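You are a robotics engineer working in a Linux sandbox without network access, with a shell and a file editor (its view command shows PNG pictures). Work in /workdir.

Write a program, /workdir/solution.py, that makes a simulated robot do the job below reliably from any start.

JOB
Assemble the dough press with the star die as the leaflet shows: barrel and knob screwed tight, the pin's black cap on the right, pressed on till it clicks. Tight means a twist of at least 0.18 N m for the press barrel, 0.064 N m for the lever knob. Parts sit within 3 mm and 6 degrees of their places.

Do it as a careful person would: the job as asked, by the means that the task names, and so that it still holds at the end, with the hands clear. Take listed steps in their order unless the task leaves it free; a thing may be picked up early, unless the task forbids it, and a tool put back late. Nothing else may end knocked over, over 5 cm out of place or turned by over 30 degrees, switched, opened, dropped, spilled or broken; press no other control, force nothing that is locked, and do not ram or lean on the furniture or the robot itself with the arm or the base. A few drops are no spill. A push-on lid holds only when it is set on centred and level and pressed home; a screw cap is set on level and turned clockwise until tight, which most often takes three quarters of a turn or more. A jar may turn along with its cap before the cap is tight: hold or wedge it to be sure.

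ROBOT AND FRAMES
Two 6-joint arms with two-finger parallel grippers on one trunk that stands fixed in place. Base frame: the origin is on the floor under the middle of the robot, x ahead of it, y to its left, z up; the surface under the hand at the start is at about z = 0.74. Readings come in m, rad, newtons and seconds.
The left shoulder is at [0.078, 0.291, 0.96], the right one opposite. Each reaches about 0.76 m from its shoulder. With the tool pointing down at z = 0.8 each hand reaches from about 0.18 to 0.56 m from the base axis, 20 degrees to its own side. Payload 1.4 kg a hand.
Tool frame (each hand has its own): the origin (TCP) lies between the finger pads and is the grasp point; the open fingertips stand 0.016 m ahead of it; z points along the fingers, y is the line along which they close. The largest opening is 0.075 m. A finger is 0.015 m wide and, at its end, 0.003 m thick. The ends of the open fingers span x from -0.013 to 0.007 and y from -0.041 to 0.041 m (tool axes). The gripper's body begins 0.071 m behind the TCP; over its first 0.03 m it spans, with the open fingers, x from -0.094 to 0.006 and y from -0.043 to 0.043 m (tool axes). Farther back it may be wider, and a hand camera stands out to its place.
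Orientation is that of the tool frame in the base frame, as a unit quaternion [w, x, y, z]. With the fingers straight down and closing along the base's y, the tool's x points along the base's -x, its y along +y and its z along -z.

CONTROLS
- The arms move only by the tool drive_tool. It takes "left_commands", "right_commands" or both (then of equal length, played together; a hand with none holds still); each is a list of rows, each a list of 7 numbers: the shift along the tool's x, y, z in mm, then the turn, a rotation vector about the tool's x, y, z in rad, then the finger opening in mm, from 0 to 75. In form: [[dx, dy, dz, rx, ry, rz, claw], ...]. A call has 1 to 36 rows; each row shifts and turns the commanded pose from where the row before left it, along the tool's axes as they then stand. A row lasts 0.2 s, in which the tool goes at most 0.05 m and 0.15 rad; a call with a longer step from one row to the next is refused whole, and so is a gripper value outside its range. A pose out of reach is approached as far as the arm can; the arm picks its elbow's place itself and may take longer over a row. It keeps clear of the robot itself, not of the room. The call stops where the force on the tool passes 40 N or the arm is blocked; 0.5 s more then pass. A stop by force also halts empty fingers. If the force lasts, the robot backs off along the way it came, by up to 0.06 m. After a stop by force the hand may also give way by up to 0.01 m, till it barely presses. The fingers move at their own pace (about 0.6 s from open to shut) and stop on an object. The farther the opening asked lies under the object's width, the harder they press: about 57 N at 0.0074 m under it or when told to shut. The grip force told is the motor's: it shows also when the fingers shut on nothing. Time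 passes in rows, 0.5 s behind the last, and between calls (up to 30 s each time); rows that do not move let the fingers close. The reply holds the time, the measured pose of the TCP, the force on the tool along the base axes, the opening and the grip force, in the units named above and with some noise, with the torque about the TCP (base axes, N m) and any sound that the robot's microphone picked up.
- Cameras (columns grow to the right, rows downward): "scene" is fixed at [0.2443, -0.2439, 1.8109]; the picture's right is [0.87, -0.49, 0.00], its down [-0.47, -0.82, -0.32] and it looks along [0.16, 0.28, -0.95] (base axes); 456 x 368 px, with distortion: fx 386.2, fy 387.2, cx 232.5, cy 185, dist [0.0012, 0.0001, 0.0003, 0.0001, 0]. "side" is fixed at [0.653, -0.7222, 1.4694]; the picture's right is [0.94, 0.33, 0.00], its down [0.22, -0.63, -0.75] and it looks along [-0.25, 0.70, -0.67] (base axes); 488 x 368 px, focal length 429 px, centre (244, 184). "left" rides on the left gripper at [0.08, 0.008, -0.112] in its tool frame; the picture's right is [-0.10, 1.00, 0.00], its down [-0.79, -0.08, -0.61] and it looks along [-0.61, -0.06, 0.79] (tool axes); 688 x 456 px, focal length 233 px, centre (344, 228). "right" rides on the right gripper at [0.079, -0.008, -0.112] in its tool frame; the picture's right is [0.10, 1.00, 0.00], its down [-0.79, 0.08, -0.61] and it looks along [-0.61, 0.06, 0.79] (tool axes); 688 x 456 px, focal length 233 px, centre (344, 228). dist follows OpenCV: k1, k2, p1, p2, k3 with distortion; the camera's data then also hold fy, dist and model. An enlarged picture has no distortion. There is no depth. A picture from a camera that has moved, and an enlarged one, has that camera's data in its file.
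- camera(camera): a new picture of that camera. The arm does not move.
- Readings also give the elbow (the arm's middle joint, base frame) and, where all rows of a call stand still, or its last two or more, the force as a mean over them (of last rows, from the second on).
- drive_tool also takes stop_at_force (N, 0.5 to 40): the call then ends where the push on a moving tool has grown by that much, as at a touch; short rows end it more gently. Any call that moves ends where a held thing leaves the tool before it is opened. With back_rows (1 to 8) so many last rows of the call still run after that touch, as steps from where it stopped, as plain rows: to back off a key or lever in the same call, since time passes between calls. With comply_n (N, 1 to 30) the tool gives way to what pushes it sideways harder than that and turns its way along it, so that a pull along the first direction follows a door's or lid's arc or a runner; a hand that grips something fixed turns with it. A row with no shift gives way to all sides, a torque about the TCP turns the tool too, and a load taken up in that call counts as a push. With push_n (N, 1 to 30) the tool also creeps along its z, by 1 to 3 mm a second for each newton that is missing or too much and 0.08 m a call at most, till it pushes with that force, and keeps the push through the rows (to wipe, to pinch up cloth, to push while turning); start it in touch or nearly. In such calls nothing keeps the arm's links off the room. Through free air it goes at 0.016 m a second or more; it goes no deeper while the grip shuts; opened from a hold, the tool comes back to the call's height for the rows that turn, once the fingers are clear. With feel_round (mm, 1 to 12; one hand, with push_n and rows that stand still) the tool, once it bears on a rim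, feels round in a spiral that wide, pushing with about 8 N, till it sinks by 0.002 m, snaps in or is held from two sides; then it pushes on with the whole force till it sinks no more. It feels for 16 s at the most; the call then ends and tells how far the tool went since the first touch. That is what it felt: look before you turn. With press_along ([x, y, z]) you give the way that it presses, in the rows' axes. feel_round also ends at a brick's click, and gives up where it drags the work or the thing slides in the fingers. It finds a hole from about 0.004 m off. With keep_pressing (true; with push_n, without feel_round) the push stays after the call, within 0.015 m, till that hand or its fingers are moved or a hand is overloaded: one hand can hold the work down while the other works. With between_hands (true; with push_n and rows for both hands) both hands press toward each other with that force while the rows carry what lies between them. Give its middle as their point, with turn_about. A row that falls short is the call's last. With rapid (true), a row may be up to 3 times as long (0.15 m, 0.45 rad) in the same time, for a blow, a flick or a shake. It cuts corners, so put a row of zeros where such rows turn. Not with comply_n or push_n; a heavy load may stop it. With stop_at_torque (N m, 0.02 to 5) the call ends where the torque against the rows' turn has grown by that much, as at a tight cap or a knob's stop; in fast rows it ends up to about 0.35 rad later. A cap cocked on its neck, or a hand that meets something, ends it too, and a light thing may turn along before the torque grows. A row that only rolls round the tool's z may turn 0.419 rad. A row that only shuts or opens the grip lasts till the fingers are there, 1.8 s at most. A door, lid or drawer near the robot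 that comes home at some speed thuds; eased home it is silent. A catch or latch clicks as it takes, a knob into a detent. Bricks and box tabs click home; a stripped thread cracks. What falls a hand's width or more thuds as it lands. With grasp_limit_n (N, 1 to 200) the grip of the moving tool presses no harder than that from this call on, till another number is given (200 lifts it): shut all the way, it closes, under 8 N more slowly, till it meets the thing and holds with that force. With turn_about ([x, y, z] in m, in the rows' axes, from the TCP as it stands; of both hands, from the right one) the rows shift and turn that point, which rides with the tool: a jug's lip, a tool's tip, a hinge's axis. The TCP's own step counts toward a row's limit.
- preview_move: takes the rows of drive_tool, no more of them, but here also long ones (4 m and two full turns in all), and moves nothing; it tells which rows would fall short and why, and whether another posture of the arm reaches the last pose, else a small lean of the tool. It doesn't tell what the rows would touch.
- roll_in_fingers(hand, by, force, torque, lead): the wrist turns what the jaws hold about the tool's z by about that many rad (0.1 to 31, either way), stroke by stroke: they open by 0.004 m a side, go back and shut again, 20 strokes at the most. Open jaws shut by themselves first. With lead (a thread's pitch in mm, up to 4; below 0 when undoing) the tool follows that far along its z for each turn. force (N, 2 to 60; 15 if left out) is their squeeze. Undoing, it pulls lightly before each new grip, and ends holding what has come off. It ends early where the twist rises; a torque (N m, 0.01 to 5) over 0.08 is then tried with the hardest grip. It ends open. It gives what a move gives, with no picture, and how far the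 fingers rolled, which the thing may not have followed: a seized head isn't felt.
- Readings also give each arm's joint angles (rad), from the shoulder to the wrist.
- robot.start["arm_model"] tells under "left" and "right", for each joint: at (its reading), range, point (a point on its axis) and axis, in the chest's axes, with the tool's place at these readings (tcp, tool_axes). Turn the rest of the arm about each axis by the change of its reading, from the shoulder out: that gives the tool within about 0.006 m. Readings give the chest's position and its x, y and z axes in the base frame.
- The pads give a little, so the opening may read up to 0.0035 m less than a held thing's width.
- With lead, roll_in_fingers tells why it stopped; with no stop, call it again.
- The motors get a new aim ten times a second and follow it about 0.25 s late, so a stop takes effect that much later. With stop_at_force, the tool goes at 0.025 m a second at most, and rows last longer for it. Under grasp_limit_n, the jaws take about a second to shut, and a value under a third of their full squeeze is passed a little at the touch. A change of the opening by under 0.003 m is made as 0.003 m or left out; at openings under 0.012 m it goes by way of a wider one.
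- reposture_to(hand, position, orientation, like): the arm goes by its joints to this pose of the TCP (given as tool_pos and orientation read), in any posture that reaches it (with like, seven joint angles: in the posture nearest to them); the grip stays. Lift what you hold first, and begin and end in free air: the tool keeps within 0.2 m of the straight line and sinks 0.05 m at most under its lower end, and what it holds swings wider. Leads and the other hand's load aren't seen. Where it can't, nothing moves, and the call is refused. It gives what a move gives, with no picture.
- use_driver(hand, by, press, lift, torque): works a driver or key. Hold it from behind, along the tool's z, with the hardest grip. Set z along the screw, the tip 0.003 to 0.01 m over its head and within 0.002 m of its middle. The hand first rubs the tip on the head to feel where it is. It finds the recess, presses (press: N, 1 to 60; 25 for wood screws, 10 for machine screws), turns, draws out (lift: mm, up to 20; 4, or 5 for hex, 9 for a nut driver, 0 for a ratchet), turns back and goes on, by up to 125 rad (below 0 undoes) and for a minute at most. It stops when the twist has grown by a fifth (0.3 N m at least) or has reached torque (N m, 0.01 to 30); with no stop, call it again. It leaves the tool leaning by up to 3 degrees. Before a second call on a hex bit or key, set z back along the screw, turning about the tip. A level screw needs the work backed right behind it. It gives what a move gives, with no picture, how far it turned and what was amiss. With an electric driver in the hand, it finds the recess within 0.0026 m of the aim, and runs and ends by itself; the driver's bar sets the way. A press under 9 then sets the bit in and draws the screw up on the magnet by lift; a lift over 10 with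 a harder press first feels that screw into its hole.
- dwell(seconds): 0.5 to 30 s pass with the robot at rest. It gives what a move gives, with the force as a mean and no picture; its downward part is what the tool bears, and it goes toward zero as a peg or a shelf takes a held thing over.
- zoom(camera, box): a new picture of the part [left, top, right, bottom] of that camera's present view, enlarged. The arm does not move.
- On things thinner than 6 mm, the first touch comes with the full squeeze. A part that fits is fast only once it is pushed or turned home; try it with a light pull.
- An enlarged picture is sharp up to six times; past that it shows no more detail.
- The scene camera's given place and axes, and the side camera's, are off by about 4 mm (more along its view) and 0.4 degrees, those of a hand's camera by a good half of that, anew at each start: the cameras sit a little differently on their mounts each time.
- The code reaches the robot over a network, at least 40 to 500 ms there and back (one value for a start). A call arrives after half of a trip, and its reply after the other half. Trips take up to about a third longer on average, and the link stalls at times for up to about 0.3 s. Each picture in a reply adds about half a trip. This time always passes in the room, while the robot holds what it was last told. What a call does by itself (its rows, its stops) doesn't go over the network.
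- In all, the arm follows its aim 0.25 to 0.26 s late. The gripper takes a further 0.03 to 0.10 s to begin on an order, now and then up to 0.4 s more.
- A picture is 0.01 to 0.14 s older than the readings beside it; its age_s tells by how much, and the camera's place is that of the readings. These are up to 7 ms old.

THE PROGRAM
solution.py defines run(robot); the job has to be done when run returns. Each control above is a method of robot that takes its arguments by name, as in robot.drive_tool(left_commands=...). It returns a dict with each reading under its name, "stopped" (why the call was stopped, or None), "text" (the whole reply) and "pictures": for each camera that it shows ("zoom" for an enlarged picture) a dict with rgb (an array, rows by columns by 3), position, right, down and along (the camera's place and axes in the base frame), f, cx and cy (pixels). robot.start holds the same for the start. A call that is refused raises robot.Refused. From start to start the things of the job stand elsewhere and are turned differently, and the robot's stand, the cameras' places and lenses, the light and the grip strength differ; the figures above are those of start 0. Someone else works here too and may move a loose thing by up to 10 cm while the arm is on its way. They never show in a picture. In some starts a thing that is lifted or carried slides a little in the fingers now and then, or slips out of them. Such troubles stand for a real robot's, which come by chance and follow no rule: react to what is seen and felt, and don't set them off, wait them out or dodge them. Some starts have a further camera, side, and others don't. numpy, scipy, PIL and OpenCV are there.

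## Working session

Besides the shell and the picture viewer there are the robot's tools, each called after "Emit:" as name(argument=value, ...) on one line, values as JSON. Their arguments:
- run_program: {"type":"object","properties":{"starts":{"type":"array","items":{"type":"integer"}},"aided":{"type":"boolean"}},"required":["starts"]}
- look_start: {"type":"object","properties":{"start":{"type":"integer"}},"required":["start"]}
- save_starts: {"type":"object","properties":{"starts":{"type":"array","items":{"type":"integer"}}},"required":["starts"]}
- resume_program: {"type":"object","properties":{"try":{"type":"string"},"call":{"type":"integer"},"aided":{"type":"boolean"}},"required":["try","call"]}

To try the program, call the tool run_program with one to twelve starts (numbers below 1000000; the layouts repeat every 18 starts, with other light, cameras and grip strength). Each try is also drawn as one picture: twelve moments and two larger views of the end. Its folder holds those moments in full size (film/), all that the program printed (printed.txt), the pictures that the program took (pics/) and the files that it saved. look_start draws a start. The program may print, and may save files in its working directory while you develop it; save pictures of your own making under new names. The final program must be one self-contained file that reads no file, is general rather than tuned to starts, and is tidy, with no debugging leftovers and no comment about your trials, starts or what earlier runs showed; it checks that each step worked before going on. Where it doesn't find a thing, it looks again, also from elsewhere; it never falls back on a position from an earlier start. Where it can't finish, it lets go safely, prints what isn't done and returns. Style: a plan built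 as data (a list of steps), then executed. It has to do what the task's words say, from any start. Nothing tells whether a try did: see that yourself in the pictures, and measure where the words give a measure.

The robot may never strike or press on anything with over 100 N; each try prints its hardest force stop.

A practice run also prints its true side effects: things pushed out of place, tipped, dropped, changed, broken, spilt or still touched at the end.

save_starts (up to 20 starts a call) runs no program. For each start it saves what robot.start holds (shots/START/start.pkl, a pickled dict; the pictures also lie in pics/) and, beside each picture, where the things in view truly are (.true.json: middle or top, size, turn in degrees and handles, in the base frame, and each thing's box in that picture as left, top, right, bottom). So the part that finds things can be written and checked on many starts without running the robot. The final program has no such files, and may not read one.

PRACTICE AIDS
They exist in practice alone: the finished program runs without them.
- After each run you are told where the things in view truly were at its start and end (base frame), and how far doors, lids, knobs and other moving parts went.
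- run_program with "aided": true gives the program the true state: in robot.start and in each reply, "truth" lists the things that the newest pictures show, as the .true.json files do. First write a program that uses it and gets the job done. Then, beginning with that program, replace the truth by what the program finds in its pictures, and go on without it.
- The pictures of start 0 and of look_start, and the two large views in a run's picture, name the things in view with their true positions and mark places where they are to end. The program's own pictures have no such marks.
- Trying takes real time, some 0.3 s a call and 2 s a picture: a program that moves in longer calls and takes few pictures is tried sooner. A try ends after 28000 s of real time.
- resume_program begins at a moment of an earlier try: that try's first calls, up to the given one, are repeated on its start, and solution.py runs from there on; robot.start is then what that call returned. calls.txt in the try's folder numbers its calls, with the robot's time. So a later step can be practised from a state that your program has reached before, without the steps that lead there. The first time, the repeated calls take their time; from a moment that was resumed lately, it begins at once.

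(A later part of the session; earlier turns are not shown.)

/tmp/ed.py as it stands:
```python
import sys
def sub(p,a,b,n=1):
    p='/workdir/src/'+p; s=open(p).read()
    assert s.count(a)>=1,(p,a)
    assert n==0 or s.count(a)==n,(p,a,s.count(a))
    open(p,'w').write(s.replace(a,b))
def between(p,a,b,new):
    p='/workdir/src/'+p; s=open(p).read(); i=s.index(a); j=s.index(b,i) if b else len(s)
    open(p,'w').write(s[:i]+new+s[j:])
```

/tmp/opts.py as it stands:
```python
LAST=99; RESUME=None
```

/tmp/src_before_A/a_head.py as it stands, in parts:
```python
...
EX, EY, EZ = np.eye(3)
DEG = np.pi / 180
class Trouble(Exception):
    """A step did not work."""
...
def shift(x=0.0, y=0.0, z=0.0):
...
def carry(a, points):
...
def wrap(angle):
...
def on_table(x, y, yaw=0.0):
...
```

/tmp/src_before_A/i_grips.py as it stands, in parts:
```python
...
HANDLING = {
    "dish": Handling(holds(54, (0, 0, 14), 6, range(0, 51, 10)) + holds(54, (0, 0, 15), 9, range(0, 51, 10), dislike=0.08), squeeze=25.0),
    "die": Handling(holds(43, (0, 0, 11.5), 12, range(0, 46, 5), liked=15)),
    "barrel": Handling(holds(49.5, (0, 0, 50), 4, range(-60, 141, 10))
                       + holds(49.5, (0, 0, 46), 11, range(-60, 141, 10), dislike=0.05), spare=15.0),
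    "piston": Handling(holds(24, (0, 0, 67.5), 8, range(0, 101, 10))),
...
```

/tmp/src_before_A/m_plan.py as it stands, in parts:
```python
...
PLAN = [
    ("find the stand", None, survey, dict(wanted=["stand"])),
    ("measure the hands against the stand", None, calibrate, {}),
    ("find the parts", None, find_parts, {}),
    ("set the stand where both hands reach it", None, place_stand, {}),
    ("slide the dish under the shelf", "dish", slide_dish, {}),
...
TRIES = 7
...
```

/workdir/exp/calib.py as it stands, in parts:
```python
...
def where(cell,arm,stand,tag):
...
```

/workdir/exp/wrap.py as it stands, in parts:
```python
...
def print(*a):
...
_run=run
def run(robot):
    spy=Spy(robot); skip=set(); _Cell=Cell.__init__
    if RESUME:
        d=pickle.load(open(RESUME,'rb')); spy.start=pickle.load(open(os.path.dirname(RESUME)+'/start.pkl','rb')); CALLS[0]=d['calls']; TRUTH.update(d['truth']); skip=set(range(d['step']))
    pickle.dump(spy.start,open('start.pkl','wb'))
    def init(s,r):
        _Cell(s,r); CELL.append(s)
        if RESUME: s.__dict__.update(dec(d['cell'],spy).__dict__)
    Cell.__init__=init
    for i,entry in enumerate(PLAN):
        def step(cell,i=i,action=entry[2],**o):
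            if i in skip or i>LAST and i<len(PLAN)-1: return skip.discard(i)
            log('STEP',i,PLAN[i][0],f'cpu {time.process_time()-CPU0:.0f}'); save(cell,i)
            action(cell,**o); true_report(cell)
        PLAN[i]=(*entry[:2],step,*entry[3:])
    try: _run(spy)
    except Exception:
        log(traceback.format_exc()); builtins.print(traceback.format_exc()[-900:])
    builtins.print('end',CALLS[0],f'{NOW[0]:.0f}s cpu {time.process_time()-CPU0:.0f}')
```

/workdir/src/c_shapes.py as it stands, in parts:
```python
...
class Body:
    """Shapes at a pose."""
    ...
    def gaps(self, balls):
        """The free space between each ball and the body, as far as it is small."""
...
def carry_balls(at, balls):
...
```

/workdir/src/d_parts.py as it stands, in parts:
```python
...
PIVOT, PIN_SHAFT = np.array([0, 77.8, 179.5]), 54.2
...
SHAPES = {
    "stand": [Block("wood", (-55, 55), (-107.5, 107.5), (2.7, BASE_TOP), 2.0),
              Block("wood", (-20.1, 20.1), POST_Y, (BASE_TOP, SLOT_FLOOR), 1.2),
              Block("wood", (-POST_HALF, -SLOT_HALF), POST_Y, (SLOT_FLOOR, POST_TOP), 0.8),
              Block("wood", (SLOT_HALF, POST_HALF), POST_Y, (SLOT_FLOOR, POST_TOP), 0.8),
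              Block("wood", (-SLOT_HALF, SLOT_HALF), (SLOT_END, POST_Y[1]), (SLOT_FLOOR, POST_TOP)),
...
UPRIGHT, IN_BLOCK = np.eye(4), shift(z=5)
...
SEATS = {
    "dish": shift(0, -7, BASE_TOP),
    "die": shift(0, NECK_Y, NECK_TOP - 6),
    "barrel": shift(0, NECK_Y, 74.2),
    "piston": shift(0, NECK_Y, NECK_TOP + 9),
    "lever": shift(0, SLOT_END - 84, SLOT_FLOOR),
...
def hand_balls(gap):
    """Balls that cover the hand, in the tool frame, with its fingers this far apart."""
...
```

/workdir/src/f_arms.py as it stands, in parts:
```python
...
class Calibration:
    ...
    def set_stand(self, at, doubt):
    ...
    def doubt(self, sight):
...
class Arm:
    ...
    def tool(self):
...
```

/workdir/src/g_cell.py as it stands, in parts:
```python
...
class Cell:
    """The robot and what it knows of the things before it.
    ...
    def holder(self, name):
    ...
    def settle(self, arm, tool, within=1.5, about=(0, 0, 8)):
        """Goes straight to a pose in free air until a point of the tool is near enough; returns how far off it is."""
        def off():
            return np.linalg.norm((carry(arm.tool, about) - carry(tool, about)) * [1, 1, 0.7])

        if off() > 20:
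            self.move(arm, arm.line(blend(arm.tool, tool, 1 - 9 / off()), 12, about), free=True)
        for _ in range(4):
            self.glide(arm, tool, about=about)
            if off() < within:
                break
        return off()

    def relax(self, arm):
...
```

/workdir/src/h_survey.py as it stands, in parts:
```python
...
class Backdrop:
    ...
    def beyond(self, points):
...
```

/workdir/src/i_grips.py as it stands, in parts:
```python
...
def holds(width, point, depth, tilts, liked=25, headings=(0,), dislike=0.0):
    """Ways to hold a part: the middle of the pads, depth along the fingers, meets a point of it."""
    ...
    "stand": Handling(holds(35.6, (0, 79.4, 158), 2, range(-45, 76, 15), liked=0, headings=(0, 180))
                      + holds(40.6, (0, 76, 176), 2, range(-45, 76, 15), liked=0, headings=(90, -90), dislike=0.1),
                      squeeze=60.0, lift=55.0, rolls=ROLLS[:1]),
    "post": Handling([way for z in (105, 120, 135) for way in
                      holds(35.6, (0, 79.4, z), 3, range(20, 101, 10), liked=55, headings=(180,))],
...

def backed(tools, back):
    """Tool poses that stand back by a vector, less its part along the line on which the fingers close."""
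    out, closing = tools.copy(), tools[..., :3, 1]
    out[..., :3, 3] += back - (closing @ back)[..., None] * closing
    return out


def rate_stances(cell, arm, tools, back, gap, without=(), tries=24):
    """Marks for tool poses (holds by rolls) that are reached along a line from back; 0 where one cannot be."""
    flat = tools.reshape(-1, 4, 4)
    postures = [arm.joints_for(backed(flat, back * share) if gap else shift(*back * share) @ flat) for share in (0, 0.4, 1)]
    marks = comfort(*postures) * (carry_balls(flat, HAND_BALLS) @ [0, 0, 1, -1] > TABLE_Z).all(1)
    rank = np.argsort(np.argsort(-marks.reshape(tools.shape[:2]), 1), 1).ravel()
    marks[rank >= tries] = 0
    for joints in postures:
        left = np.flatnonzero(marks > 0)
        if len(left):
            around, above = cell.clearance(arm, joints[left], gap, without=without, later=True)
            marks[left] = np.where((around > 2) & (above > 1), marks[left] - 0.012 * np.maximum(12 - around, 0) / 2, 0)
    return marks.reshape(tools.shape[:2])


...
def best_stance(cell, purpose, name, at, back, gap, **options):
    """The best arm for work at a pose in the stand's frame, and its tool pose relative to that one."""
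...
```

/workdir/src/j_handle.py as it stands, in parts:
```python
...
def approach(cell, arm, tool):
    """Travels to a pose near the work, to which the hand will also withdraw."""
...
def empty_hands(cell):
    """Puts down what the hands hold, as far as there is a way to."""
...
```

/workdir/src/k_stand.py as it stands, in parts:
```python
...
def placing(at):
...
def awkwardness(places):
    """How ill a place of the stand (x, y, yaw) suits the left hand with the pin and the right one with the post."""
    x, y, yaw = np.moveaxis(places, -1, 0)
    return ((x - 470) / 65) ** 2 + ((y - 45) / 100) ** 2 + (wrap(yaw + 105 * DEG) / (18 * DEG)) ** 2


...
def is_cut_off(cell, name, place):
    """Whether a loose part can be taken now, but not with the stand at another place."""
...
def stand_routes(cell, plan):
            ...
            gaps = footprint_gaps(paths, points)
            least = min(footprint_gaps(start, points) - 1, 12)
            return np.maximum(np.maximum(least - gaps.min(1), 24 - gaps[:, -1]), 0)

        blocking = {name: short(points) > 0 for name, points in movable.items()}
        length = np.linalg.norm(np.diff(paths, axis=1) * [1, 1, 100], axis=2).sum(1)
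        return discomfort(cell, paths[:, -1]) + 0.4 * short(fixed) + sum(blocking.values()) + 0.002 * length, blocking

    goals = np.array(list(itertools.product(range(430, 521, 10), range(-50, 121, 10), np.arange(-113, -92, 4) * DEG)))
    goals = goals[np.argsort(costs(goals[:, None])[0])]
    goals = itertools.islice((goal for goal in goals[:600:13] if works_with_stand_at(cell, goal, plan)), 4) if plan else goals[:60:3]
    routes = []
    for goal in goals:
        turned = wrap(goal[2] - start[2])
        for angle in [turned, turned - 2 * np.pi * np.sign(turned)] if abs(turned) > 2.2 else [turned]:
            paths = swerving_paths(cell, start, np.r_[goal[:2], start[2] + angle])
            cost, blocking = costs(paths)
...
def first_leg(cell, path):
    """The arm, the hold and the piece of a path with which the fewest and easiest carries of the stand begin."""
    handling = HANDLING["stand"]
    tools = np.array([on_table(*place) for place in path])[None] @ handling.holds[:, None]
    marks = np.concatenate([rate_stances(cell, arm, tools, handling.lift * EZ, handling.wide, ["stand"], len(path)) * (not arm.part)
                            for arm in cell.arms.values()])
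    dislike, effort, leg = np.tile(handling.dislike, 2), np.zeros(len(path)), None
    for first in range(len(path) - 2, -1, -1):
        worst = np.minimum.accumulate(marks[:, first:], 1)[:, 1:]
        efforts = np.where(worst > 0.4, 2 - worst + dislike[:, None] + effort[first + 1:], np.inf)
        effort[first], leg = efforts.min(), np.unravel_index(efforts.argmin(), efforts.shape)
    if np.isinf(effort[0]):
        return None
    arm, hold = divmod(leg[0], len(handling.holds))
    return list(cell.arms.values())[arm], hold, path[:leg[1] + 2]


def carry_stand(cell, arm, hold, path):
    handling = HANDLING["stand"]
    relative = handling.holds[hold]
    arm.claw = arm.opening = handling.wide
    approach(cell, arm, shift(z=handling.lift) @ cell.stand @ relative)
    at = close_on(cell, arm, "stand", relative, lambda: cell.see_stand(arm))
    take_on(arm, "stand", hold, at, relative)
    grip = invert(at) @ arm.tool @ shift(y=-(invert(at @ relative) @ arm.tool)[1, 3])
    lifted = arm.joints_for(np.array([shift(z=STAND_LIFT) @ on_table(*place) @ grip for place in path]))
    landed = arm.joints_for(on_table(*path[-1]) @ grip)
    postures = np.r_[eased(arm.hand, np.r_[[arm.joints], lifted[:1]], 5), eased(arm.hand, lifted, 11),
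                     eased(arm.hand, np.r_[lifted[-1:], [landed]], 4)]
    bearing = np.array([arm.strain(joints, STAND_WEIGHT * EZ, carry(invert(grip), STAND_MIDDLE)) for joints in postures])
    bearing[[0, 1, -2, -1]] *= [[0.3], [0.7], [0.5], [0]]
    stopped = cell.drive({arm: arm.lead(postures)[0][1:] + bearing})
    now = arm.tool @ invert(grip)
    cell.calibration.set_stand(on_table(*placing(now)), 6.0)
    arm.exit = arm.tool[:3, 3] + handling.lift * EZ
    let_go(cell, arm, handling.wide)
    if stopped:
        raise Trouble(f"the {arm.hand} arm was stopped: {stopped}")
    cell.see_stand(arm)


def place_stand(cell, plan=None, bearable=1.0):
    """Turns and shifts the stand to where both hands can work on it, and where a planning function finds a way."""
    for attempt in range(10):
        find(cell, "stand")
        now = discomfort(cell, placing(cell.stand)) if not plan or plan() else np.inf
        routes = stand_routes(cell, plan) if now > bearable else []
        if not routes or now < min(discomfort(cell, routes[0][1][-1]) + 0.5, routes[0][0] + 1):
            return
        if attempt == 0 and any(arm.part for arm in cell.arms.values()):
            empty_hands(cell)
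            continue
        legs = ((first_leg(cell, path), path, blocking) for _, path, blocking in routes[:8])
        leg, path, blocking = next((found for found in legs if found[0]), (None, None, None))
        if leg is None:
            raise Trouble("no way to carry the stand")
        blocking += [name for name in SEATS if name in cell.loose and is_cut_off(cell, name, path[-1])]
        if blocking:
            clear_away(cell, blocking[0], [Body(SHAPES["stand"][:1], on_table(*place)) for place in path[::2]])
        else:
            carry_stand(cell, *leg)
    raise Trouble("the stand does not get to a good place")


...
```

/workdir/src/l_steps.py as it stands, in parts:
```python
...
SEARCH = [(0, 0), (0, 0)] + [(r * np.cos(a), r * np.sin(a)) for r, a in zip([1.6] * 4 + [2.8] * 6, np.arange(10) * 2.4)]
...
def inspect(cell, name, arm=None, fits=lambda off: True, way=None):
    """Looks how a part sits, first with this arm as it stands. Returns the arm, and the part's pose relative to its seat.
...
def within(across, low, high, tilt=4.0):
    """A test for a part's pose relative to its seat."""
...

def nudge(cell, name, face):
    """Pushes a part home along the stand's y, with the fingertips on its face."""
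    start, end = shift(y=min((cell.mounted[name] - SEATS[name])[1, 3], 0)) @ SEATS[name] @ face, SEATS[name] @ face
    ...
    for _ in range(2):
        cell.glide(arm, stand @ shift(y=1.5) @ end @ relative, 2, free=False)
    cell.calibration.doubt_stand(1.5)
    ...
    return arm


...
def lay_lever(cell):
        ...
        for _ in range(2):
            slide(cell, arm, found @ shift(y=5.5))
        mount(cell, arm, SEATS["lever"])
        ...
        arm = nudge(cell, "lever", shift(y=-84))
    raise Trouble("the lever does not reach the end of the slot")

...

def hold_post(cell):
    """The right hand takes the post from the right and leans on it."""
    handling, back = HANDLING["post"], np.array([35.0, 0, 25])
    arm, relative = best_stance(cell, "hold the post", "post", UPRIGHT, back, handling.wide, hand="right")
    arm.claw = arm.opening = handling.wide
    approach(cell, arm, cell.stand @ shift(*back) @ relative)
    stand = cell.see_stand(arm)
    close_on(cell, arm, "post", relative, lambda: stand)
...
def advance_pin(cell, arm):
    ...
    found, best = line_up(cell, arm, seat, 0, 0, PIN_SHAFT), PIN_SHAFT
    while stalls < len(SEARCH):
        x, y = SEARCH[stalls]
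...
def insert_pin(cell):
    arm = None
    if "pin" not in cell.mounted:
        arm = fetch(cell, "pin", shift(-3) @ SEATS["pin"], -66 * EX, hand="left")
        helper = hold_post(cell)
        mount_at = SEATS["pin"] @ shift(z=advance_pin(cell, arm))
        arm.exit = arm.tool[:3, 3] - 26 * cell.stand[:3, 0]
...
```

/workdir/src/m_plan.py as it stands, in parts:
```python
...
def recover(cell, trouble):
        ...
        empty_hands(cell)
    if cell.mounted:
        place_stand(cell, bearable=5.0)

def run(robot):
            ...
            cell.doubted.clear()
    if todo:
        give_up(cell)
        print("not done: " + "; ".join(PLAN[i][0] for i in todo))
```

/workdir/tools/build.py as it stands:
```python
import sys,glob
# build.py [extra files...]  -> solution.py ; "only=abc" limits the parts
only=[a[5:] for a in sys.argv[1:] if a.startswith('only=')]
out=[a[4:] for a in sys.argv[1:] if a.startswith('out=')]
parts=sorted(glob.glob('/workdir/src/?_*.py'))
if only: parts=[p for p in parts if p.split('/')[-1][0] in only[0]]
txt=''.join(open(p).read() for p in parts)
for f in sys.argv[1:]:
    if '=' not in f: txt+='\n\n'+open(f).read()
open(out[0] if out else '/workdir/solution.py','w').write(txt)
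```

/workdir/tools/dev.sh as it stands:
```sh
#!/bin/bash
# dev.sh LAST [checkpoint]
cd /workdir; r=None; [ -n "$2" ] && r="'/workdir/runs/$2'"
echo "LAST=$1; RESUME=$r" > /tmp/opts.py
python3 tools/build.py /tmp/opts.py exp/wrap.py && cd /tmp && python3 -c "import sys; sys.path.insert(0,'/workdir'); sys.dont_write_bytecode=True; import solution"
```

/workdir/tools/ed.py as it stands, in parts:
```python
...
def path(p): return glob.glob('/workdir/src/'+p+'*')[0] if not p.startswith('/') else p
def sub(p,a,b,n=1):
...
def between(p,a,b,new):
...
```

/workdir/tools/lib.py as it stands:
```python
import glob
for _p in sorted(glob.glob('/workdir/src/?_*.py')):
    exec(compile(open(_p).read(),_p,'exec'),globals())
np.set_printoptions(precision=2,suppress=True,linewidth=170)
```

```bash
cd /workdir; cat > /tmp/e1.py <<'E'
import sys; sys.path.insert(0,'/workdir/tools'); from ed import *
sub('l_steps','''def nudge(cell, name, face):
    """Pushes a part home along the stand's y, with the fingertips on its face."""''','''def nudge(cell, name, face, beyond):
    """Pushes a part home along the stand's y, with the fingertips on its face and their aim some mm beyond."""''')
sub('l_steps','stand @ shift(y=1.5) @ end @ relative','stand @ shift(y=beyond) @ end @ relative')
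sub('l_steps','''    for _ in range(4):
        _, off = inspect(cell, "dish", arm, lambda off: abs(off[0, 3]) < 7 and within(90, -3, 3)(off))
        if np.hypot(*off[:2, 3]) < 2.3:
            return
        arm = nudge(cell, "dish", shift(y=-27))
''','''    for least in (0.3, -0.5, -1.0, -1.8):
        if inspect(cell, "dish", arm, lambda off: abs(off[0, 3]) < 7 and within(90, -3, 3)(off))[1][1, 3] > least:
            return
        arm = nudge(cell, "dish", shift(y=-27), 5.5)
''')
sub('l_steps','found @ shift(y=5.5))','found @ shift(y=8))')
between('l_steps','''    for _ in range(4):
        arm, off = inspect(cell, "lever", arm, lambda''','''    raise Trouble("the lever does not reach''','''    for least in (np.inf if "lever" in cell.doubted else -0.4, -0.4, -1.0, -1.5):
        if inspect(cell, "lever", arm, lambda off: within(12, -3, 3)(off) and abs(carry(off, 72 * EY)[2]) < 2)[1][1, 3] > least:
            return
        arm = nudge(cell, "lever", shift(y=-84), 4.0)
''')
sub('l_steps','''def hold_post(cell):
    """The right hand takes the post from the right and leans on it."""
    handling, back = HANDLING["post"], np.array([35.0, 0, 25])
    arm, relative = best_stance(cell, "hold the post", "post", UPRIGHT, back, handling.wide, hand="right")
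    arm.claw = arm.opening = handling.wide
    approach(cell, arm, cell.stand @ shift(*back) @ relative)
''','''BESIDE_POST = np.array([35.0, 0, 25])


def post_stance(cell):
    return best_stance(cell, "hold the post", "post", UPRIGHT, BESIDE_POST, HANDLING["post"].wide, hand="right")


def hold_post(cell):
    """The right hand takes the post from the right and leans on it."""
    arm, relative = post_stance(cell)
    arm.claw = arm.opening = HANDLING["post"].wide
    approach(cell, arm, cell.stand @ shift(*BESIDE_POST) @ relative)
''')
sub('l_steps','''    if "pin" not in cell.mounted:
        arm = fetch''','''    if "pin" not in cell.mounted:
        if cell.holder("pin") is not cell.arms["right"]:
            post_stance(cell)
        arm = fetch''')
sub('l_steps','while stalls < len(SEARCH):','while stalls < (len(SEARCH) if best > PIN_SHAFT - 6 else 4):')
sub('k_stand','''    return ((x - 470) / 65) ** 2 + ((y - 45) / 100) ** 2 + (wrap(yaw + 105 * DEG) / (18 * DEG)) ** 2''','''    turned = wrap(yaw + 105 * DEG) / DEG
    return ((x - 470) / 65) ** 2 + ((y - 45) / 100) ** 2 + (turned / np.where(turned > 0, 11, 18)) ** 2''')
sub('k_stand','np.arange(-113, -92, 4)','np.arange(-113, -96, 4)')
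sub('k_stand','''    marks = np.concatenate([rate_stances(cell, arm, tools, handling.lift * EZ, handling.wide, ["stand"], len(path)) * (not arm.part)
                            for arm in cell.arms.values()])
''','''    back, riders = -handling.lift * tools[..., :3, 2].reshape(-1, 3), [Body(SHAPES[name], at) for name, at in cell.mounted.items()]
    hands = np.concatenate([carry_balls(handling.holds @ shift(z=-z), hand_balls(handling.wide)) for z in (0, handling.lift / 2)], 1)
    free = np.array([all(rider.gaps(hand).min() > 4 for rider in riders) for hand in hands])
    marks = np.concatenate([rate_stances(cell, arm, tools, back, handling.wide, ["stand", *cell.mounted], len(path))
                            * free[:, None] * (not arm.part) for arm in cell.arms.values()])
''')
sub('k_stand','approach(cell, arm, shift(z=handling.lift) @ cell.stand @ relative)','approach(cell, arm, cell.stand @ relative @ shift(z=-handling.lift))')
sub('k_stand','arm.exit = arm.tool[:3, 3] + handling.lift * EZ','arm.exit = carry(arm.tool, -handling.lift * EZ)')
sub('k_stand','''    cell.calibration.set_stand(on_table(*placing(now)), 6.0)
''','''    cell.calibration.set_stand(on_table(*placing(now)), 6.0)
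    if "lever" in cell.mounted and "pin" not in cell.mounted:
        cell.doubted.add("lever")
''')
sub('k_stand','''    for attempt in range(10):''','''    for _ in range(10):''')
sub('k_stand','''        if attempt == 0 and any(arm.part for arm in cell.arms.values()):
            empty_hands(cell)
            continue
''','')
sub('k_stand','''        if leg is None:
            raise Trouble("no way to carry the stand")
        blocking += [name for name in SEATS if name in cell.loose and is_cut_off(cell, name, path[-1])]
        if blocking:
''','''        holding = any(arm.part for arm in cell.arms.values())
        if leg is None and not holding:
            raise Trouble("no way to carry the stand")
        if leg:
            blocking += [name for name in SEATS if name in cell.loose and is_cut_off(cell, name, path[-1])]
        if holding and (leg is None or blocking):
            empty_hands(cell)
        elif blocking:
''')
sub('i_grips','''headings=(90, -90), dislike=0.1),
                      squeeze=60.0''','''headings=(90, -90), dislike=0.1)
                      + holds(35.6, (0, 79.4, 125), 3, range(45, 91, 15), liked=45, headings=(0, 180), dislike=0.25),
                      squeeze=60.0''')
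sub('i_grips','''def backed(tools, back):
    """Tool poses that stand back by a vector, less its part along the line on which the fingers close."""
    out, closing = tools.copy(), tools[..., :3, 1]
    out[..., :3, 3] += back - (closing @ back)[..., None] * closing
    return out''','''def backed(tools, back, straddling=True):
    """Tool poses that stand back by a vector; fingers that straddle a thing do not shift along the line on which they close."""
    out, closing = tools.copy(), tools[..., :3, 1]
    out[..., :3, 3] += back - straddling * (closing * back).sum(-1, keepdims=True) * closing
    return out''')
sub('i_grips','''backed(flat, back * share) if gap else shift(*back * share) @ flat)''','''backed(flat, back * share, gap > 0))''')
sub('m_plan','''    if cell.mounted:
        place_stand''','''    if cell.mounted and cell.troubles % 2:
        place_stand''')
between('m_plan','def run(robot):','    if todo:\n','''def run(robot):
    cell, troubles, todo, setback = Cell(robot), [0] * len(PLAN), list(range(len(PLAN))), None
    while todo and troubles[todo[0]] < TRIES:
        cell.troubles = troubles[todo[0]]
        try:
            if setback:
                recover(cell, setback)
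                todo = sorted({*undone(cell, todo[0]), *todo})
            words, part, action, options = PLAN[todo[0]]
            action(cell, **options)
            print(f"done: {words}")
            cell.doubted.discard(part)
            todo, setback = todo[1:], None
        except (Trouble, robot.Refused) as trouble:
            print(f"trouble with '{PLAN[todo[0]][0]}': {trouble}")
            troubles[todo[0]] += 1
            todo, setback = sorted({*undone(cell, todo[0]), *todo}), trouble
''')
sub('m_plan','''def run(robot):''','''def undone(cell, step):
    """The steps before this one whose part has come off again or is in doubt."""
    return [i for i, (_, part, _, _) in enumerate(PLAN[:step]) if part and (part not in cell.mounted or part in cell.doubted)]


def run(robot):''')
E
cat tools/ed.py; python3 /tmp/e1.py; (timeout 560 tools/py fake.py -q 0 1 2 3 4 5 6 7 8 > /tmp/a.txt 2>&1 &  timeout 560 tools/py fake.py -q 9 10 11 12 13 14 15 16 17 > /tmp/b.txt 2>&1; wait); cut -c1-260 /tmp/a.txt /tmp/b.txt | grep .
```

```text
import sys,glob
def path(p): return glob.glob('/workdir/src/'+p+'*')[0] if not p.startswith('/') else p
def sub(p,a,b,n=1):
    p=path(p); s=open(p).read()
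    assert s.count(a)>=1,(p,a)
    assert n==0 or s.count(a)==n,(p,a,s.count(a))
    open(p,'w').write(s.replace(a,b))
def between(p,a,b,new):
    p=path(p); s=open(p).read(); i=s.index(a); j=s.index(b,i) if b else len(s)
    open(p,'w').write(s[:i]+new+s[j:])
LAYOUT 0 cpu 18s move 601s stand [ 470.   70. -105.] carries 1 rests 1
LAYOUT 1 cpu 31s move 644s stand [ 460.   40. -105.] carries 2 rests 1
LAYOUT 2 cpu 22s move 599s stand [ 500.   10. -105.] carries 1 rests 1
LAYOUT 3 cpu 27s move 635s stand [ 470.   30. -105.] carries 2 rests 1
LAYOUT 4 cpu 27s move 603s stand [ 510.  110. -105.] carries 1 rests 2
LAYOUT 5 cpu 23s move 604s stand [ 450.   60. -105.] carries 1 rests 1
LAYOUT 6 cpu 22s move 621s stand [ 480.   30. -101.] carries 2 rests 1
LAYOUT 7 cpu 19s move 589s stand [ 470.  110. -105.] carries 1 rests 1
LAYOUT 8 cpu 21s move 585s stand [480.  20. -97.] carries 1 rests 1
LAYOUT 9 cpu 23s move 600s stand [ 490.  120. -113.] carries 1 rests 1
LAYOUT 10 cpu 23s move 620s stand [ 500.   10. -109.] carries 1 rests 2
LAYOUT 11 cpu 20s move 609s stand [ 450.   40. -105.] carries 1 rests 1
LAYOUT 12 cpu 38s move 683s stand [ 430.   40. -109.] carries 2 rests 2
LAYOUT 13 cpu 27s move 605s stand [ 470.  -40. -105.] carries 1 rests 2
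LAYOUT 14 cpu 30s move 653s stand [ 480.  120. -105.] carries 2 rests 1
LAYOUT 15 cpu 18s move 581s stand [ 480.   40. -105.] carries 1 rests 1
LAYOUT 16 cpu 27s move 642s stand [ 480.  -10. -105.] carries 2 rests 3
LAYOUT 17 cpu 22s move 621s stand [ 470.  100. -105.] carries 1 rests 2
```

```bash
cd /workdir; sed -i 's/np.arange(-113, -96, 4)/np.arange(-113, -100, 4)/' src/k_stand.py; tools/dev.sh 99
```

```text
(no output)
```

Emit:
run_program(starts=[8,10,12,16], aided=true)

```text
start 8: the program ran to its end; ended at 624 s after 337 calls; force stops 0; side effects: none; picture: runs/035_start8/film.png
truly, at the start (base frame, m): press stand middle [0.415, 0.034, 0.837], turned -86.0 degrees; catch dish middle [0.565, 0.154, 0.751], turned -156.0 degrees; star die middle [0.231, -0.042, 0.747], turned -17.0 degrees; press piston middle [0.439, -0.247, 0.777], turned 77.0 degrees; press lever middle [0.329, 0.262, 0.756], turned 123.0 degrees; pivot pin middle [0.367, 0.137, 0.78], turned 86.0 degrees; press barrel middle [0.507, -0.102, 0.766], turned 127.0 degrees; pin cap middle [0.363, -0.151, 0.749], turned -131.0 degrees; lever knob middle [0.337, -0.084, 0.757], turned -167.0 degrees; pin block middle [0.367, 0.137, 0.762], turned -94.0 degrees; noodle die middle [0.278, -0.2, 0.747], turned 90.0 degrees; salt dough tub middle [0.308, -0.43, 0.771], turned -78.0 degrees; door lever middle [0.039, 0.472, 1.021], turned to -0.0 degrees (shut 0.0, open 40.0); play colour box middle [0.433, -0.425, 0.765], turned -97.0 degrees; dough press leaflet middle [0.716, -0.175, 0.873], turned -90.0 degrees
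truly, at the end (base frame, m): press stand middle [0.462, -0.002, 0.837], turned -104.0 degrees; catch dish middle [0.456, -0.002, 0.771], turned -155.0 degrees; star die middle [0.455, 0.0, 0.826], turned 58.0 degrees; press piston middle [0.439, -0.247, 0.777], turned 77.0 degrees; press lever middle [0.329, 0.262, 0.756], turned 123.0 degrees; pivot pin middle [0.367, 0.137, 0.78], turned 86.0 degrees; press barrel middle [0.267, -0.251, 0.766], turned -97.0 degrees; pin cap middle [0.363, -0.151, 0.749], turned -131.0 degrees; lever knob middle [0.337, -0.084, 0.757], turned -167.0 degrees; door lever middle [0.039, 0.472, 1.021], turned to -0.0 degrees (shut 0.0, open 40.0); salt dough tub middle [0.308, -0.43, 0.771], turned -78.0 degrees; noodle die middle [0.246, -0.198, 0.747], turned 78.0 degrees; play colour box middle [0.433, -0.425, 0.765], turned -97.0 degrees; pin block middle [0.367, 0.137, 0.762], turned -94.0 degrees; brown carton left bottom flap middle [0.273, -0.615, 0.748], turned to 0.0 degrees (shut 90.0, open 0.0); brown carton left wall middle [0.353, -0.615, 0.748], turned to 2.0 degrees (shut 90.0, open 0.0)
truly, parts that move: door lever turns from 0 (shut) to 40 (open) degrees: -0 at the start, -0 to -0 on the way, -0 at the end; brown carton left wall turns from 90 (shut) to 0 (open) degrees: 2 at the start, 2 to 2 on the way, 2 at the end; brown carton left bottom flap turns from 90 (shut) to 0 (open) degrees: 0 at the start, 0 to 0 on the way, 0 at the end; brown carton front bottom flap turns from 90 (shut) to 0 (open) degrees: 0 at the start, 0 to 0 on the way, 0 at the end
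[145 256s] trouble with 'lay the star die on the neck': the fingers do not get round the die
[175 338s] trouble with 'lay the star die on the neck': the fingers do not get round the die
[185 352s] trouble with 'lay the star die on the neck': the right arm did not get where it was sent
[233 432s] trouble with 'set the barrel on the neck': the barrel is not where it was
[259 472s] trouble with 'set the barrel on the neck': the right arm did not get where it was sent
[272 498s] trouble with 'set the barrel on the neck': the right arm did not get where it was sent
[288 528s] trouble with 'set the barrel on the neck': the right arm did not get where it was sent
[305 563s] trouble with 'set the barrel on the neck': the right arm did not get where it was sent
[319 590s] trouble with 'set the barrel on the neck': the right arm did not get where it was sent
[334 619s] trouble with 'set the barrel on the neck': the right arm did not get where it was sent
[337 624s] not done: set the barrel on the neck; screw the barrel tight; put the piston in the barrel; lay the lever in the slot; push the pin in from the left; press the cap on from the right till it clicks; set the knob on the stud; screw the knob tight; centre the lever; push the pin's head home; see that the dish is still at its stop; take the hands clear
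end 337 624s cpu 39

start 10: the program ran to its end; ended at 1125 s after 629 calls; force stops 0; side effects: none; picture: runs/035_start10/film.png
truly, at the start (base frame, m): press stand middle [0.548, 0.019, 0.837], turned -94.0 degrees; catch dish middle [0.372, 0.138, 0.751], turned -45.0 degrees; star die middle [0.449, -0.094, 0.747], turned 28.0 degrees; press piston middle [0.534, -0.192, 0.777], turned 168.0 degrees; press lever middle [0.44, 0.239, 0.756], turned 88.0 degrees; pivot pin middle [0.499, 0.138, 0.78], turned 70.0 degrees; press barrel middle [0.605, -0.143, 0.766], turned 90.0 degrees; pin cap middle [0.44, -0.268, 0.749], turned 177.0 degrees; lever knob middle [0.346, -0.033, 0.757], turned 173.0 degrees; salt dough tub middle [0.408, -0.43, 0.771], turned -78.0 degrees; pin block middle [0.499, 0.138, 0.762], turned -110.0 degrees; brown carton left bottom flap middle [0.373, -0.615, 0.748], turned to 0.0 degrees (shut 90.0, open 0.0); brown carton front bottom flap middle [0.369, -0.645, 0.742], turned to 0.0 degrees (shut 90.0, open 0.0); brown carton left wall middle [0.453, -0.615, 0.748], turned to 2.0 degrees (shut 90.0, open 0.0); play colour box middle [0.533, -0.425, 0.765], turned -97.0 degrees; brown carton middle [0.453, -0.645, 0.742], turned -90.0 degrees
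truly, at the end (base frame, m): press stand middle [0.495, 0.015, 0.837], turned -107.0 degrees; catch dish middle [0.488, 0.017, 0.771], turned -30.0 degrees; star die middle [0.488, 0.017, 0.825], turned 54.0 degrees; press piston middle [0.488, 0.018, 0.87], turned 177.0 degrees; press lever middle [0.5, 0.014, 0.924], turned -107.0 degrees; pivot pin middle [0.57, -0.006, 0.919], turned 164.0 degrees; press barrel middle [0.488, 0.017, 0.85], turned -105.0 degrees; pin cap middle [0.56, -0.036, 0.919], turned 162.0 degrees; lever knob middle [0.433, 0.035, 0.947], turned -115.0 degrees; door lever middle [0.138, 0.472, 1.021], turned to -0.0 degrees (shut 0.0, open 40.0); salt dough tub middle [0.408, -0.43, 0.771], turned -78.0 degrees; noodle die middle [0.378, -0.2, 0.747], turned 90.0 degrees; door middle [-0.15, 0.472, 0.999], turned to 0.0 degrees (shut 0.0, open 100.0); play colour box middle [0.533, -0.425, 0.765], turned -97.0 degrees; brown carton left bottom flap middle [0.373, -0.615, 0.748], turned to 0.0 degrees (shut 90.0, open 0.0); pin block middle [0.499, 0.138, 0.762], turned -110.0 degrees
truly, parts that move: brown carton left bottom flap turns from 90 (shut) to 0 (open) degrees: 0 at the start, 0 to 0 on the way, 0 at the end; brown carton front bottom flap turns from 90 (shut) to 0 (open) degrees: 0 at the start, 0 to 0 on the way, 0 at the end; brown carton left wall turns from 90 (shut) to 0 (open) degrees: 2 at the start, 2 to 2 on the way, 2 at the end; door lever turns from 0 (shut) to 40 (open) degrees: -0 at the start, -0 to -0 on the way, -0 at the end; door turns from 0 (shut) to 100 (open) degrees: 0 at the start, 0 to 0 on the way, 0 at the end; brown carton left top flap turns from 90 (shut) to 0 (open) degrees: 0 at the start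, 0 to 0 on the way, 0 at the end
end 629 1125s cpu 47

start 12: the program ran to its end; ended at 1170 s after 636 calls; force stops 0; side effects: none; picture: runs/035_start12/film.png
truly, at the start (base frame, m): press stand middle [0.402, 0.056, 0.837], turned 81.0 degrees; catch dish middle [0.452, 0.224, 0.751], turned 60.0 degrees; star die middle [0.393, -0.147, 0.747], turned 114.0 degrees; press piston middle [0.56, -0.06, 0.777], turned -54.0 degrees; press lever middle [0.52, 0.347, 0.756], turned 129.0 degrees; pivot pin middle [0.574, 0.111, 0.78], turned 109.0 degrees; press barrel middle [0.582, 0.019, 0.766], turned -91.0 degrees; pin cap middle [0.526, -0.195, 0.749], turned -148.0 degrees; lever knob middle [0.435, -0.072, 0.757], turned -63.0 degrees; salt dough tub middle [0.358, -0.38, 0.771], turned -78.0 degrees; brown carton left bottom flap middle [0.323, -0.565, 0.748], turned to 0.0 degrees (shut 90.0, open 0.0); brown carton front bottom flap middle [0.319, -0.595, 0.742], turned to 0.0 degrees (shut 90.0, open 0.0); brown carton left wall middle [0.403, -0.565, 0.748], turned to 2.0 degrees (shut 90.0, open 0.0); play colour box middle [0.483, -0.375, 0.765], turned -97.0 degrees; brown carton middle [0.403, -0.595, 0.742], turned -90.0 degrees; brown carton left top flap middle [0.483, -0.565, 0.748], turned to 0.0 degrees (shut 90.0, open 0.0)
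truly, at the end (base frame, m): press stand middle [0.424, 0.028, 0.837], turned -105.0 degrees; catch dish middle [0.418, 0.031, 0.771], turned 48.0 degrees; star die middle [0.417, 0.03, 0.825], turned 142.0 degrees; press piston middle [0.417, 0.03, 0.87], turned -56.0 degrees; press lever middle [0.429, 0.026, 0.924], turned -106.0 degrees; pivot pin middle [0.499, 0.009, 0.919], turned 165.0 degrees; press barrel middle [0.417, 0.03, 0.85], turned 140.0 degrees; pin cap middle [0.491, -0.022, 0.919], turned 165.0 degrees; lever knob middle [0.362, 0.045, 0.947], turned -49.0 degrees; door lever middle [0.088, 0.522, 1.021], turned to -0.0 degrees (shut 0.0, open 40.0); salt dough tub middle [0.358, -0.38, 0.771], turned -78.0 degrees; noodle die middle [0.328, -0.15, 0.747], turned 90.0 degrees; play colour box middle [0.483, -0.375, 0.765], turned -97.0 degrees; brown carton left bottom flap middle [0.323, -0.565, 0.748], turned to 0.0 degrees (shut 90.0, open 0.0); brown carton front bottom flap middle [0.319, -0.595, 0.742], turned to 0.0 degrees (shut 90.0, open 0.0); brown carton left wall middle [0.403, -0.565, 0.748], turned to 2.0 degrees (shut 90.0, open 0.0)
truly, parts that move: brown carton left bottom flap turns from 90 (shut) to 0 (open) degrees: 0 at the start, 0 to 0 on the way, 0 at the end; brown carton front bottom flap turns from 90 (shut) to 0 (open) degrees: 0 at the start, 0 to 0 on the way, 0 at the end; brown carton left wall turns from 90 (shut) to 0 (open) degrees: 2 at the start, 2 to 2 on the way, 2 at the end; brown carton left top flap turns from 90 (shut) to 0 (open) degrees: 0 at the start, 0 to 0 on the way, 0 at the end; door lever turns from 0 (shut) to 40 (open) degrees: -0 at the start, -0 to -0 on the way, -0 at the end
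end 636 1170s cpu 56

start 16: the program ran to its end; ended at 1026 s after 673 calls; force stops 0; side effects: none; picture: runs/035_start16/film.png
truly, at the start (base frame, m): press stand middle [0.61, 0.077, 0.837], turned -1.0 degrees; catch dish middle [0.489, 0.098, 0.751], turned 107.0 degrees; star die middle [0.474, -0.061, 0.747], turned 105.0 degrees; press piston middle [0.355, 0.04, 0.777], turned 30.0 degrees; press lever middle [0.546, 0.296, 0.756], turned -89.0 degrees; pivot pin middle [0.414, 0.129, 0.78], turned 101.0 degrees; press barrel middle [0.625, -0.156, 0.766], turned 106.0 degrees; pin cap middle [0.32, -0.188, 0.749], turned 132.0 degrees; lever knob middle [0.473, -0.149, 0.757], turned 31.0 degrees; pin block middle [0.414, 0.129, 0.762], turned -79.0 degrees; salt dough tub middle [0.408, -0.43, 0.771], turned -78.0 degrees; brown carton left bottom flap middle [0.373, -0.615, 0.748], turned to 0.0 degrees (shut 90.0, open 0.0); brown carton front bottom flap middle [0.369, -0.645, 0.742], turned to 0.0 degrees (shut 90.0, open 0.0); brown carton left wall middle [0.453, -0.615, 0.748], turned to 2.0 degrees (shut 90.0, open 0.0); play colour box middle [0.533, -0.425, 0.765], turned -97.0 degrees; brown carton middle [0.453, -0.645, 0.742], turned -90.0 degrees
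truly, at the end (base frame, m): press stand middle [0.492, -0.039, 0.837], turned -101.0 degrees; catch dish middle [0.486, -0.038, 0.771], turned 130.0 degrees; star die middle [0.485, -0.037, 0.825], turned 110.0 degrees; press piston middle [0.485, -0.037, 0.87], turned 34.0 degrees; press lever middle [0.498, -0.04, 0.924], turned -101.0 degrees; pivot pin middle [0.568, -0.053, 0.919], turned 169.0 degrees; press barrel middle [0.485, -0.037, 0.85], turned -112.0 degrees; pin cap middle [0.562, -0.084, 0.919], turned 169.0 degrees; lever knob middle [0.429, -0.026, 0.947], turned 108.0 degrees; door lever middle [0.139, 0.472, 1.021], turned to -0.0 degrees (shut 0.0, open 40.0); salt dough tub middle [0.408, -0.43, 0.771], turned -78.0 degrees; noodle die middle [0.378, -0.2, 0.747], turned 90.0 degrees; pin block middle [0.415, 0.129, 0.762], turned -79.0 degrees; door middle [-0.15, 0.472, 0.999], turned to 0.0 degrees (shut 0.0, open 100.0); play colour box middle [0.533, -0.425, 0.765], turned -97.0 degrees; brown carton left bottom flap middle [0.373, -0.615, 0.748], turned to 0.0 degrees (shut 90.0, open 0.0)
truly, parts that move: brown carton left bottom flap turns from 90 (shut) to 0 (open) degrees: 0 at the start, 0 to 0 on the way, 0 at the end; brown carton front bottom flap turns from 90 (shut) to 0 (open) degrees: 0 at the start, 0 to 0 on the way, 0 at the end; brown carton left wall turns from 90 (shut) to 0 (open) degrees: 2 at the start, 2 to 2 on the way, 2 at the end; door lever turns from 0 (shut) to 40 (open) degrees: -0 at the start, -0 to -0 on the way, -0 at the end; door turns from 0 (shut) to 100 (open) degrees: 0 at the start, 0 to 0 on the way, 0 at the end; brown carton left top flap turns from 90 (shut) to 0 (open) degrees: 0 at the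 start, 0 to 0 on the way, 0 at the end
end 673 1026s cpu 50
```

```bash
cd /workdir; cat tools/lg.sh; tools/lg.sh 035_start8 120 275 | cut -c1-200; awk '$1>=128 && $1<=146' runs/035_start8/moves.txt | cut -c1-200
```

```text
#!/bin/bash
# lg.sh run from to [f]   log between calls; with f also good fits
awk -v a=$2 -v b=$3 '{n=substr($1,2)+0; if(n>=a&&n<=b) print}' /workdir/runs/$1/log.txt | if [ -z "$4" ]; then grep -v -E "fit [0-9]+_[a-z_-]+ ok|locate$"; else grep -v "locate$" | sed -E 's/ sd \[[^]]*\]//'; fi | grep -v "PRINT done" | sed -E 's/ +/ /g; s/\[ /[/g; s/ \]/]/g; s/ -> None//' | cut -c1-190
[121 184s] nudge dish 5.50 -> left 
[123 184s] inspect dish left .. -> (left, [2.1 2.1 0.4 -0. -0.1 -0.]) 
[123 184s] true stand [462. -2. -104.] believed [452.27 -10.63 -104.36] dish [1.5 -5.8 31.]
[123 184s] STEP 5 lay the star die on the neck cpu 17
[124 184s] plan_haul die .. -> <die right hold 4 mark 0.77 rest None> 
[145 256s] TROUBLE the fingers do not get round the die close_on<pick<fetch<drop_in
[145 256s] PRINT trouble with 'lay the star die on the neck': the fingers do not get round the die
[151 269s] TROUBLE the right arm did not get where it was sent check_arrival<go<rest<overview<survey<recover
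[153 269s] survey .. 
[154 269s] STEP 5 lay the star die on the neck cpu 19
[155 269s] plan_haul die .. -> <die right hold 4 mark 0.75 rest None> 
[175 338s] TROUBLE the fingers do not get round the die close_on<pick<fetch<drop_in
[175 338s] PRINT trouble with 'lay the star die on the neck': the fingers do not get round the die
[180 346s] TROUBLE the right arm did not get where it was sent check_arrival<go<rest<overview<survey<recover
[182 346s] survey .. 
[182 346s] STEP 5 lay the star die on the neck cpu 21
[183 346s] plan_haul die .. -> <die right hold 4 mark 0.75 rest None> 
[185 352s] TROUBLE the right arm did not get where it was sent check_arrival<go<travel<approach<pick<fetch<drop_in
[185 352s] PRINT trouble with 'lay the star die on the neck': the right arm did not get where it was sent
[190 358s] survey .. 
[191 358s] STEP 5 lay the star die on the neck cpu 22
[192 358s] plan_haul die .. -> <die left hold 5 mark 0.74 rest None> 
[201 375s] pick <die left hold 5 mark 0.74 rest None> 
[210 391s] slide left off [0.4 0.7 3.2]
[210 391s] enter left 7 6.50 -> [446.7 -7.2 818.6 -0.1 0. -104.3] 
[211 393s] slide left 2.00 off [0.9 0.4 6.4]
[211 393s] bottom left 3.00 -> .. 
[216 397s] inspect die left .. -> (left, [0.1 0.8 -0.1 0. 0. -0.]) 
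[216 397s] true stand [462. -2. -104.] believed [453.05 -10.59 -104.5] dish [1.5 -5.8 31.] die [-0.2 -7.3 86.]
[216 397s] STEP 6 set the barrel on the neck cpu 24
[217 397s] plan_haul barrel .. -> <barrel right hold 34 mark 0.59 rest None> 
[221 407s] TRUE-MOVE press barrel 14 mm to [286. -231. 766.] tilt 93
[221 407s] TRUE-MOVE noodle die 18 mm to [256. -194. 753.] tilt 28
[222 409s] TRUE-MOVE noodle die 12 mm to [246. -198. 747.] tilt 0
[223 413s] TRUE-MOVE press barrel 8 mm to [282. -225. 766.] tilt 93
[224 417s] TRUE-MOVE press barrel 9 mm to [285. -233. 766.] tilt 93
[227 422s] TRUE-MOVE press barrel 8 mm to [279. -238. 766.] tilt 93
[228 424s] TRUE-MOVE press barrel 12 mm to [271. -247. 766.] tilt 93
[230 430s] TRUE-MOVE press barrel 6 mm to [267. -251. 766.] tilt 91
[232 432s] fit 0125_barrel BAD sup 0.11 cov 0.76 n 215 f 415 moved [0.3 -0.7 -3.2 -6.5 0. -0.3] sd [0.6 0.4 0.2 0.6 0.2 0.3] sight
[233 432s] fit 0126_barrel BAD sup 0.11 cov 0.77 n 194 f 373 moved [0.3 -3.2 -3.1 -10.7 0. -0.6] sd [0.7 0.4 0.3 0.6 0.2 0.3] sight
[233 432s] TROUBLE the barrel is not where it was see_loose<close_on<pick<fetch<drop_in
[233 432s] PRINT trouble with 'set the barrel on the neck': the barrel is not where it was
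[241 443s] survey .. 
[243 443s] STEP 6 set the barrel on the neck cpu 27
[253 456s] survey .. 
[256 463s] fit 0172_barrel BAD sup 0.14 cov 0.56 n 320 f 699 moved [-1.9 2.1 0. 0. 0. 0.] sd [0.4 1.1 0. 0. 0. 4.] rate_poses
[256 463s] fit 0174_barrel BAD sup 0.38 cov 0.73 n 339 f 699 moved [0. 3. -0. 1. 0. 0.1] sd [0. 0.4 0.2 0.4 0. 0.] rate_poses
[256 463s] fit 0175_barrel BAD sup 0.11 cov 0.57 n 353 f 699 moved [0. 3.3 0. -0. 0. -0.] sd [0.8 1.6 0. 0. 0. 4.] rate_poses
[259 472s] TROUBLE the right arm did not get where it was sent check_arrival<go<travel<examine<find<fetch<drop_in
[259 472s] PRINT trouble with 'set the barrel on the neck': the right arm did not get where it was sent
[265 482s] survey .. 
[265 482s] STEP 6 set the barrel on the neck cpu 30
[269 490s] fit 0189_barrel BAD sup 0.15 cov 0.56 n 324 f 699 moved [-2.1 -0.7 -0. 0. 0. 0.] sd [0.4 1. 0. 0. 0. 4.] rate_poses
[269 490s] fit 0191_barrel BAD sup 0.38 cov 0.73 n 341 f 699 moved [0. 4.6 -0.6 1.8 0. 0.1] sd [0. 0.4 0.2 0.4 0. 0.] rate_poses
[269 490s] fit 0192_barrel BAD sup 0.24 cov 0.55 n 357 f 699 moved [3.8 1.1 -0. 0. -0. 0.] sd [0.3 1. 0. 0. 0. 4.] rate_poses
[272 498s] TROUBLE the right arm did not get where it was sent check_arrival<go<travel<examine<find<fetch<drop_in
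[272 498s] PRINT trouble with 'set the barrel on the neck': the right arm did not get where it was sent
128 {} right n4 claw 69 pos [227.7 -55.7 800.4] F [0.5 0.1 0.6] T [-0.03  0.04 -0.01] gap 68.9 grip 0.0
129 {} right n16 claw 69 pos [225.1 -56.2 806.6] F [ 0.1 -0.3  0.8] T [-0.05  0.01  0.  ] gap 68.9 grip 0.1
130 {} right n18 claw 69 pos [224.6 -56.8 807.5] F [-0.5 -1.   0.6] T [ 0.01 -0.03  0.  ] gap 68.9 grip 0.0
131 {} right n18 claw 69 pos [224.2 -57.6 808. ] F [-0.3 -0.7  0.8] T [-0.02 -0.01 -0.03] gap 68.9 grip 0.0
132 {} right n18 claw 69 pos [224.  -56.8 808.9] F [ 0.1 -0.3  0.9] T [-0.02  0.03 -0.04] gap 68.9 grip 0.2
134 {} right n4 claw 69 pos [222.3 -59.8 820.3] F [0.3 0.3 0.4] T [-0.02  0.02  0.01] gap 68.9 grip 0.2
135 {} right n23 claw 69 pos [223.7 -59.  810.4] F [ 0.  -0.4  0.8] T [-0.03  0.01  0.01] gap 68.9 grip 0.1
136 {} right n19 claw 69 pos [223.  -59.7 810.1] F [-0.3  0.6  1.2] T [ 0.01  0.   -0.01] gap 68.9 grip 0.1
137 {} right n19 claw 69 pos [222.4 -60.5 812. ] F [-0.1 -1.  -0.4] T [0.01 0.01 0.01] gap 68.9 grip 0.0
138 {} right n20 claw 69 pos [222.3 -60.3 813.6] F [ 0.3 -1.2  1.2] T [-0.01  0.    0.01] gap 68.9 grip 0.0
140 {} right n6 claw 69 pos [220.9 -62.2 824.3] F [-0.2 -0.7  0. ] T [0.01 0.02 0.  ] gap 68.9 grip 0.1
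141 {} right n24 claw 69 pos [219.7 -63.7 818.2] F [1.1 0.3 0.2] T [-0.03  0.01  0.  ] gap 68.9 grip 0.1
142 {} right n23 claw 69 pos [219.  -65.7 817.1] F [ 0.  -0.3  0.6] T [-0.01  0.01  0.02] gap 68.9 grip 0.0
143 {} right n23 claw 69 pos [219.8 -65.7 820. ] F [-0.5 -1.3  0.1] T [ 0.01 -0.01 -0.03] gap 68.9 grip 0.0
144 {} right n24 claw 69 pos [218.4 -66.2 819.5] F [-1.1 -1.1  0.9] T [0.01 0.01 0.  ] gap 68.9 grip 0.0
146 {} left n3 claw 0 pos [ 223.2  335.9 1013.3] F [ 0.2  0.  -0.1] T [ 0.02 -0.01  0.  ] gap 0.0 grip 28.5
```

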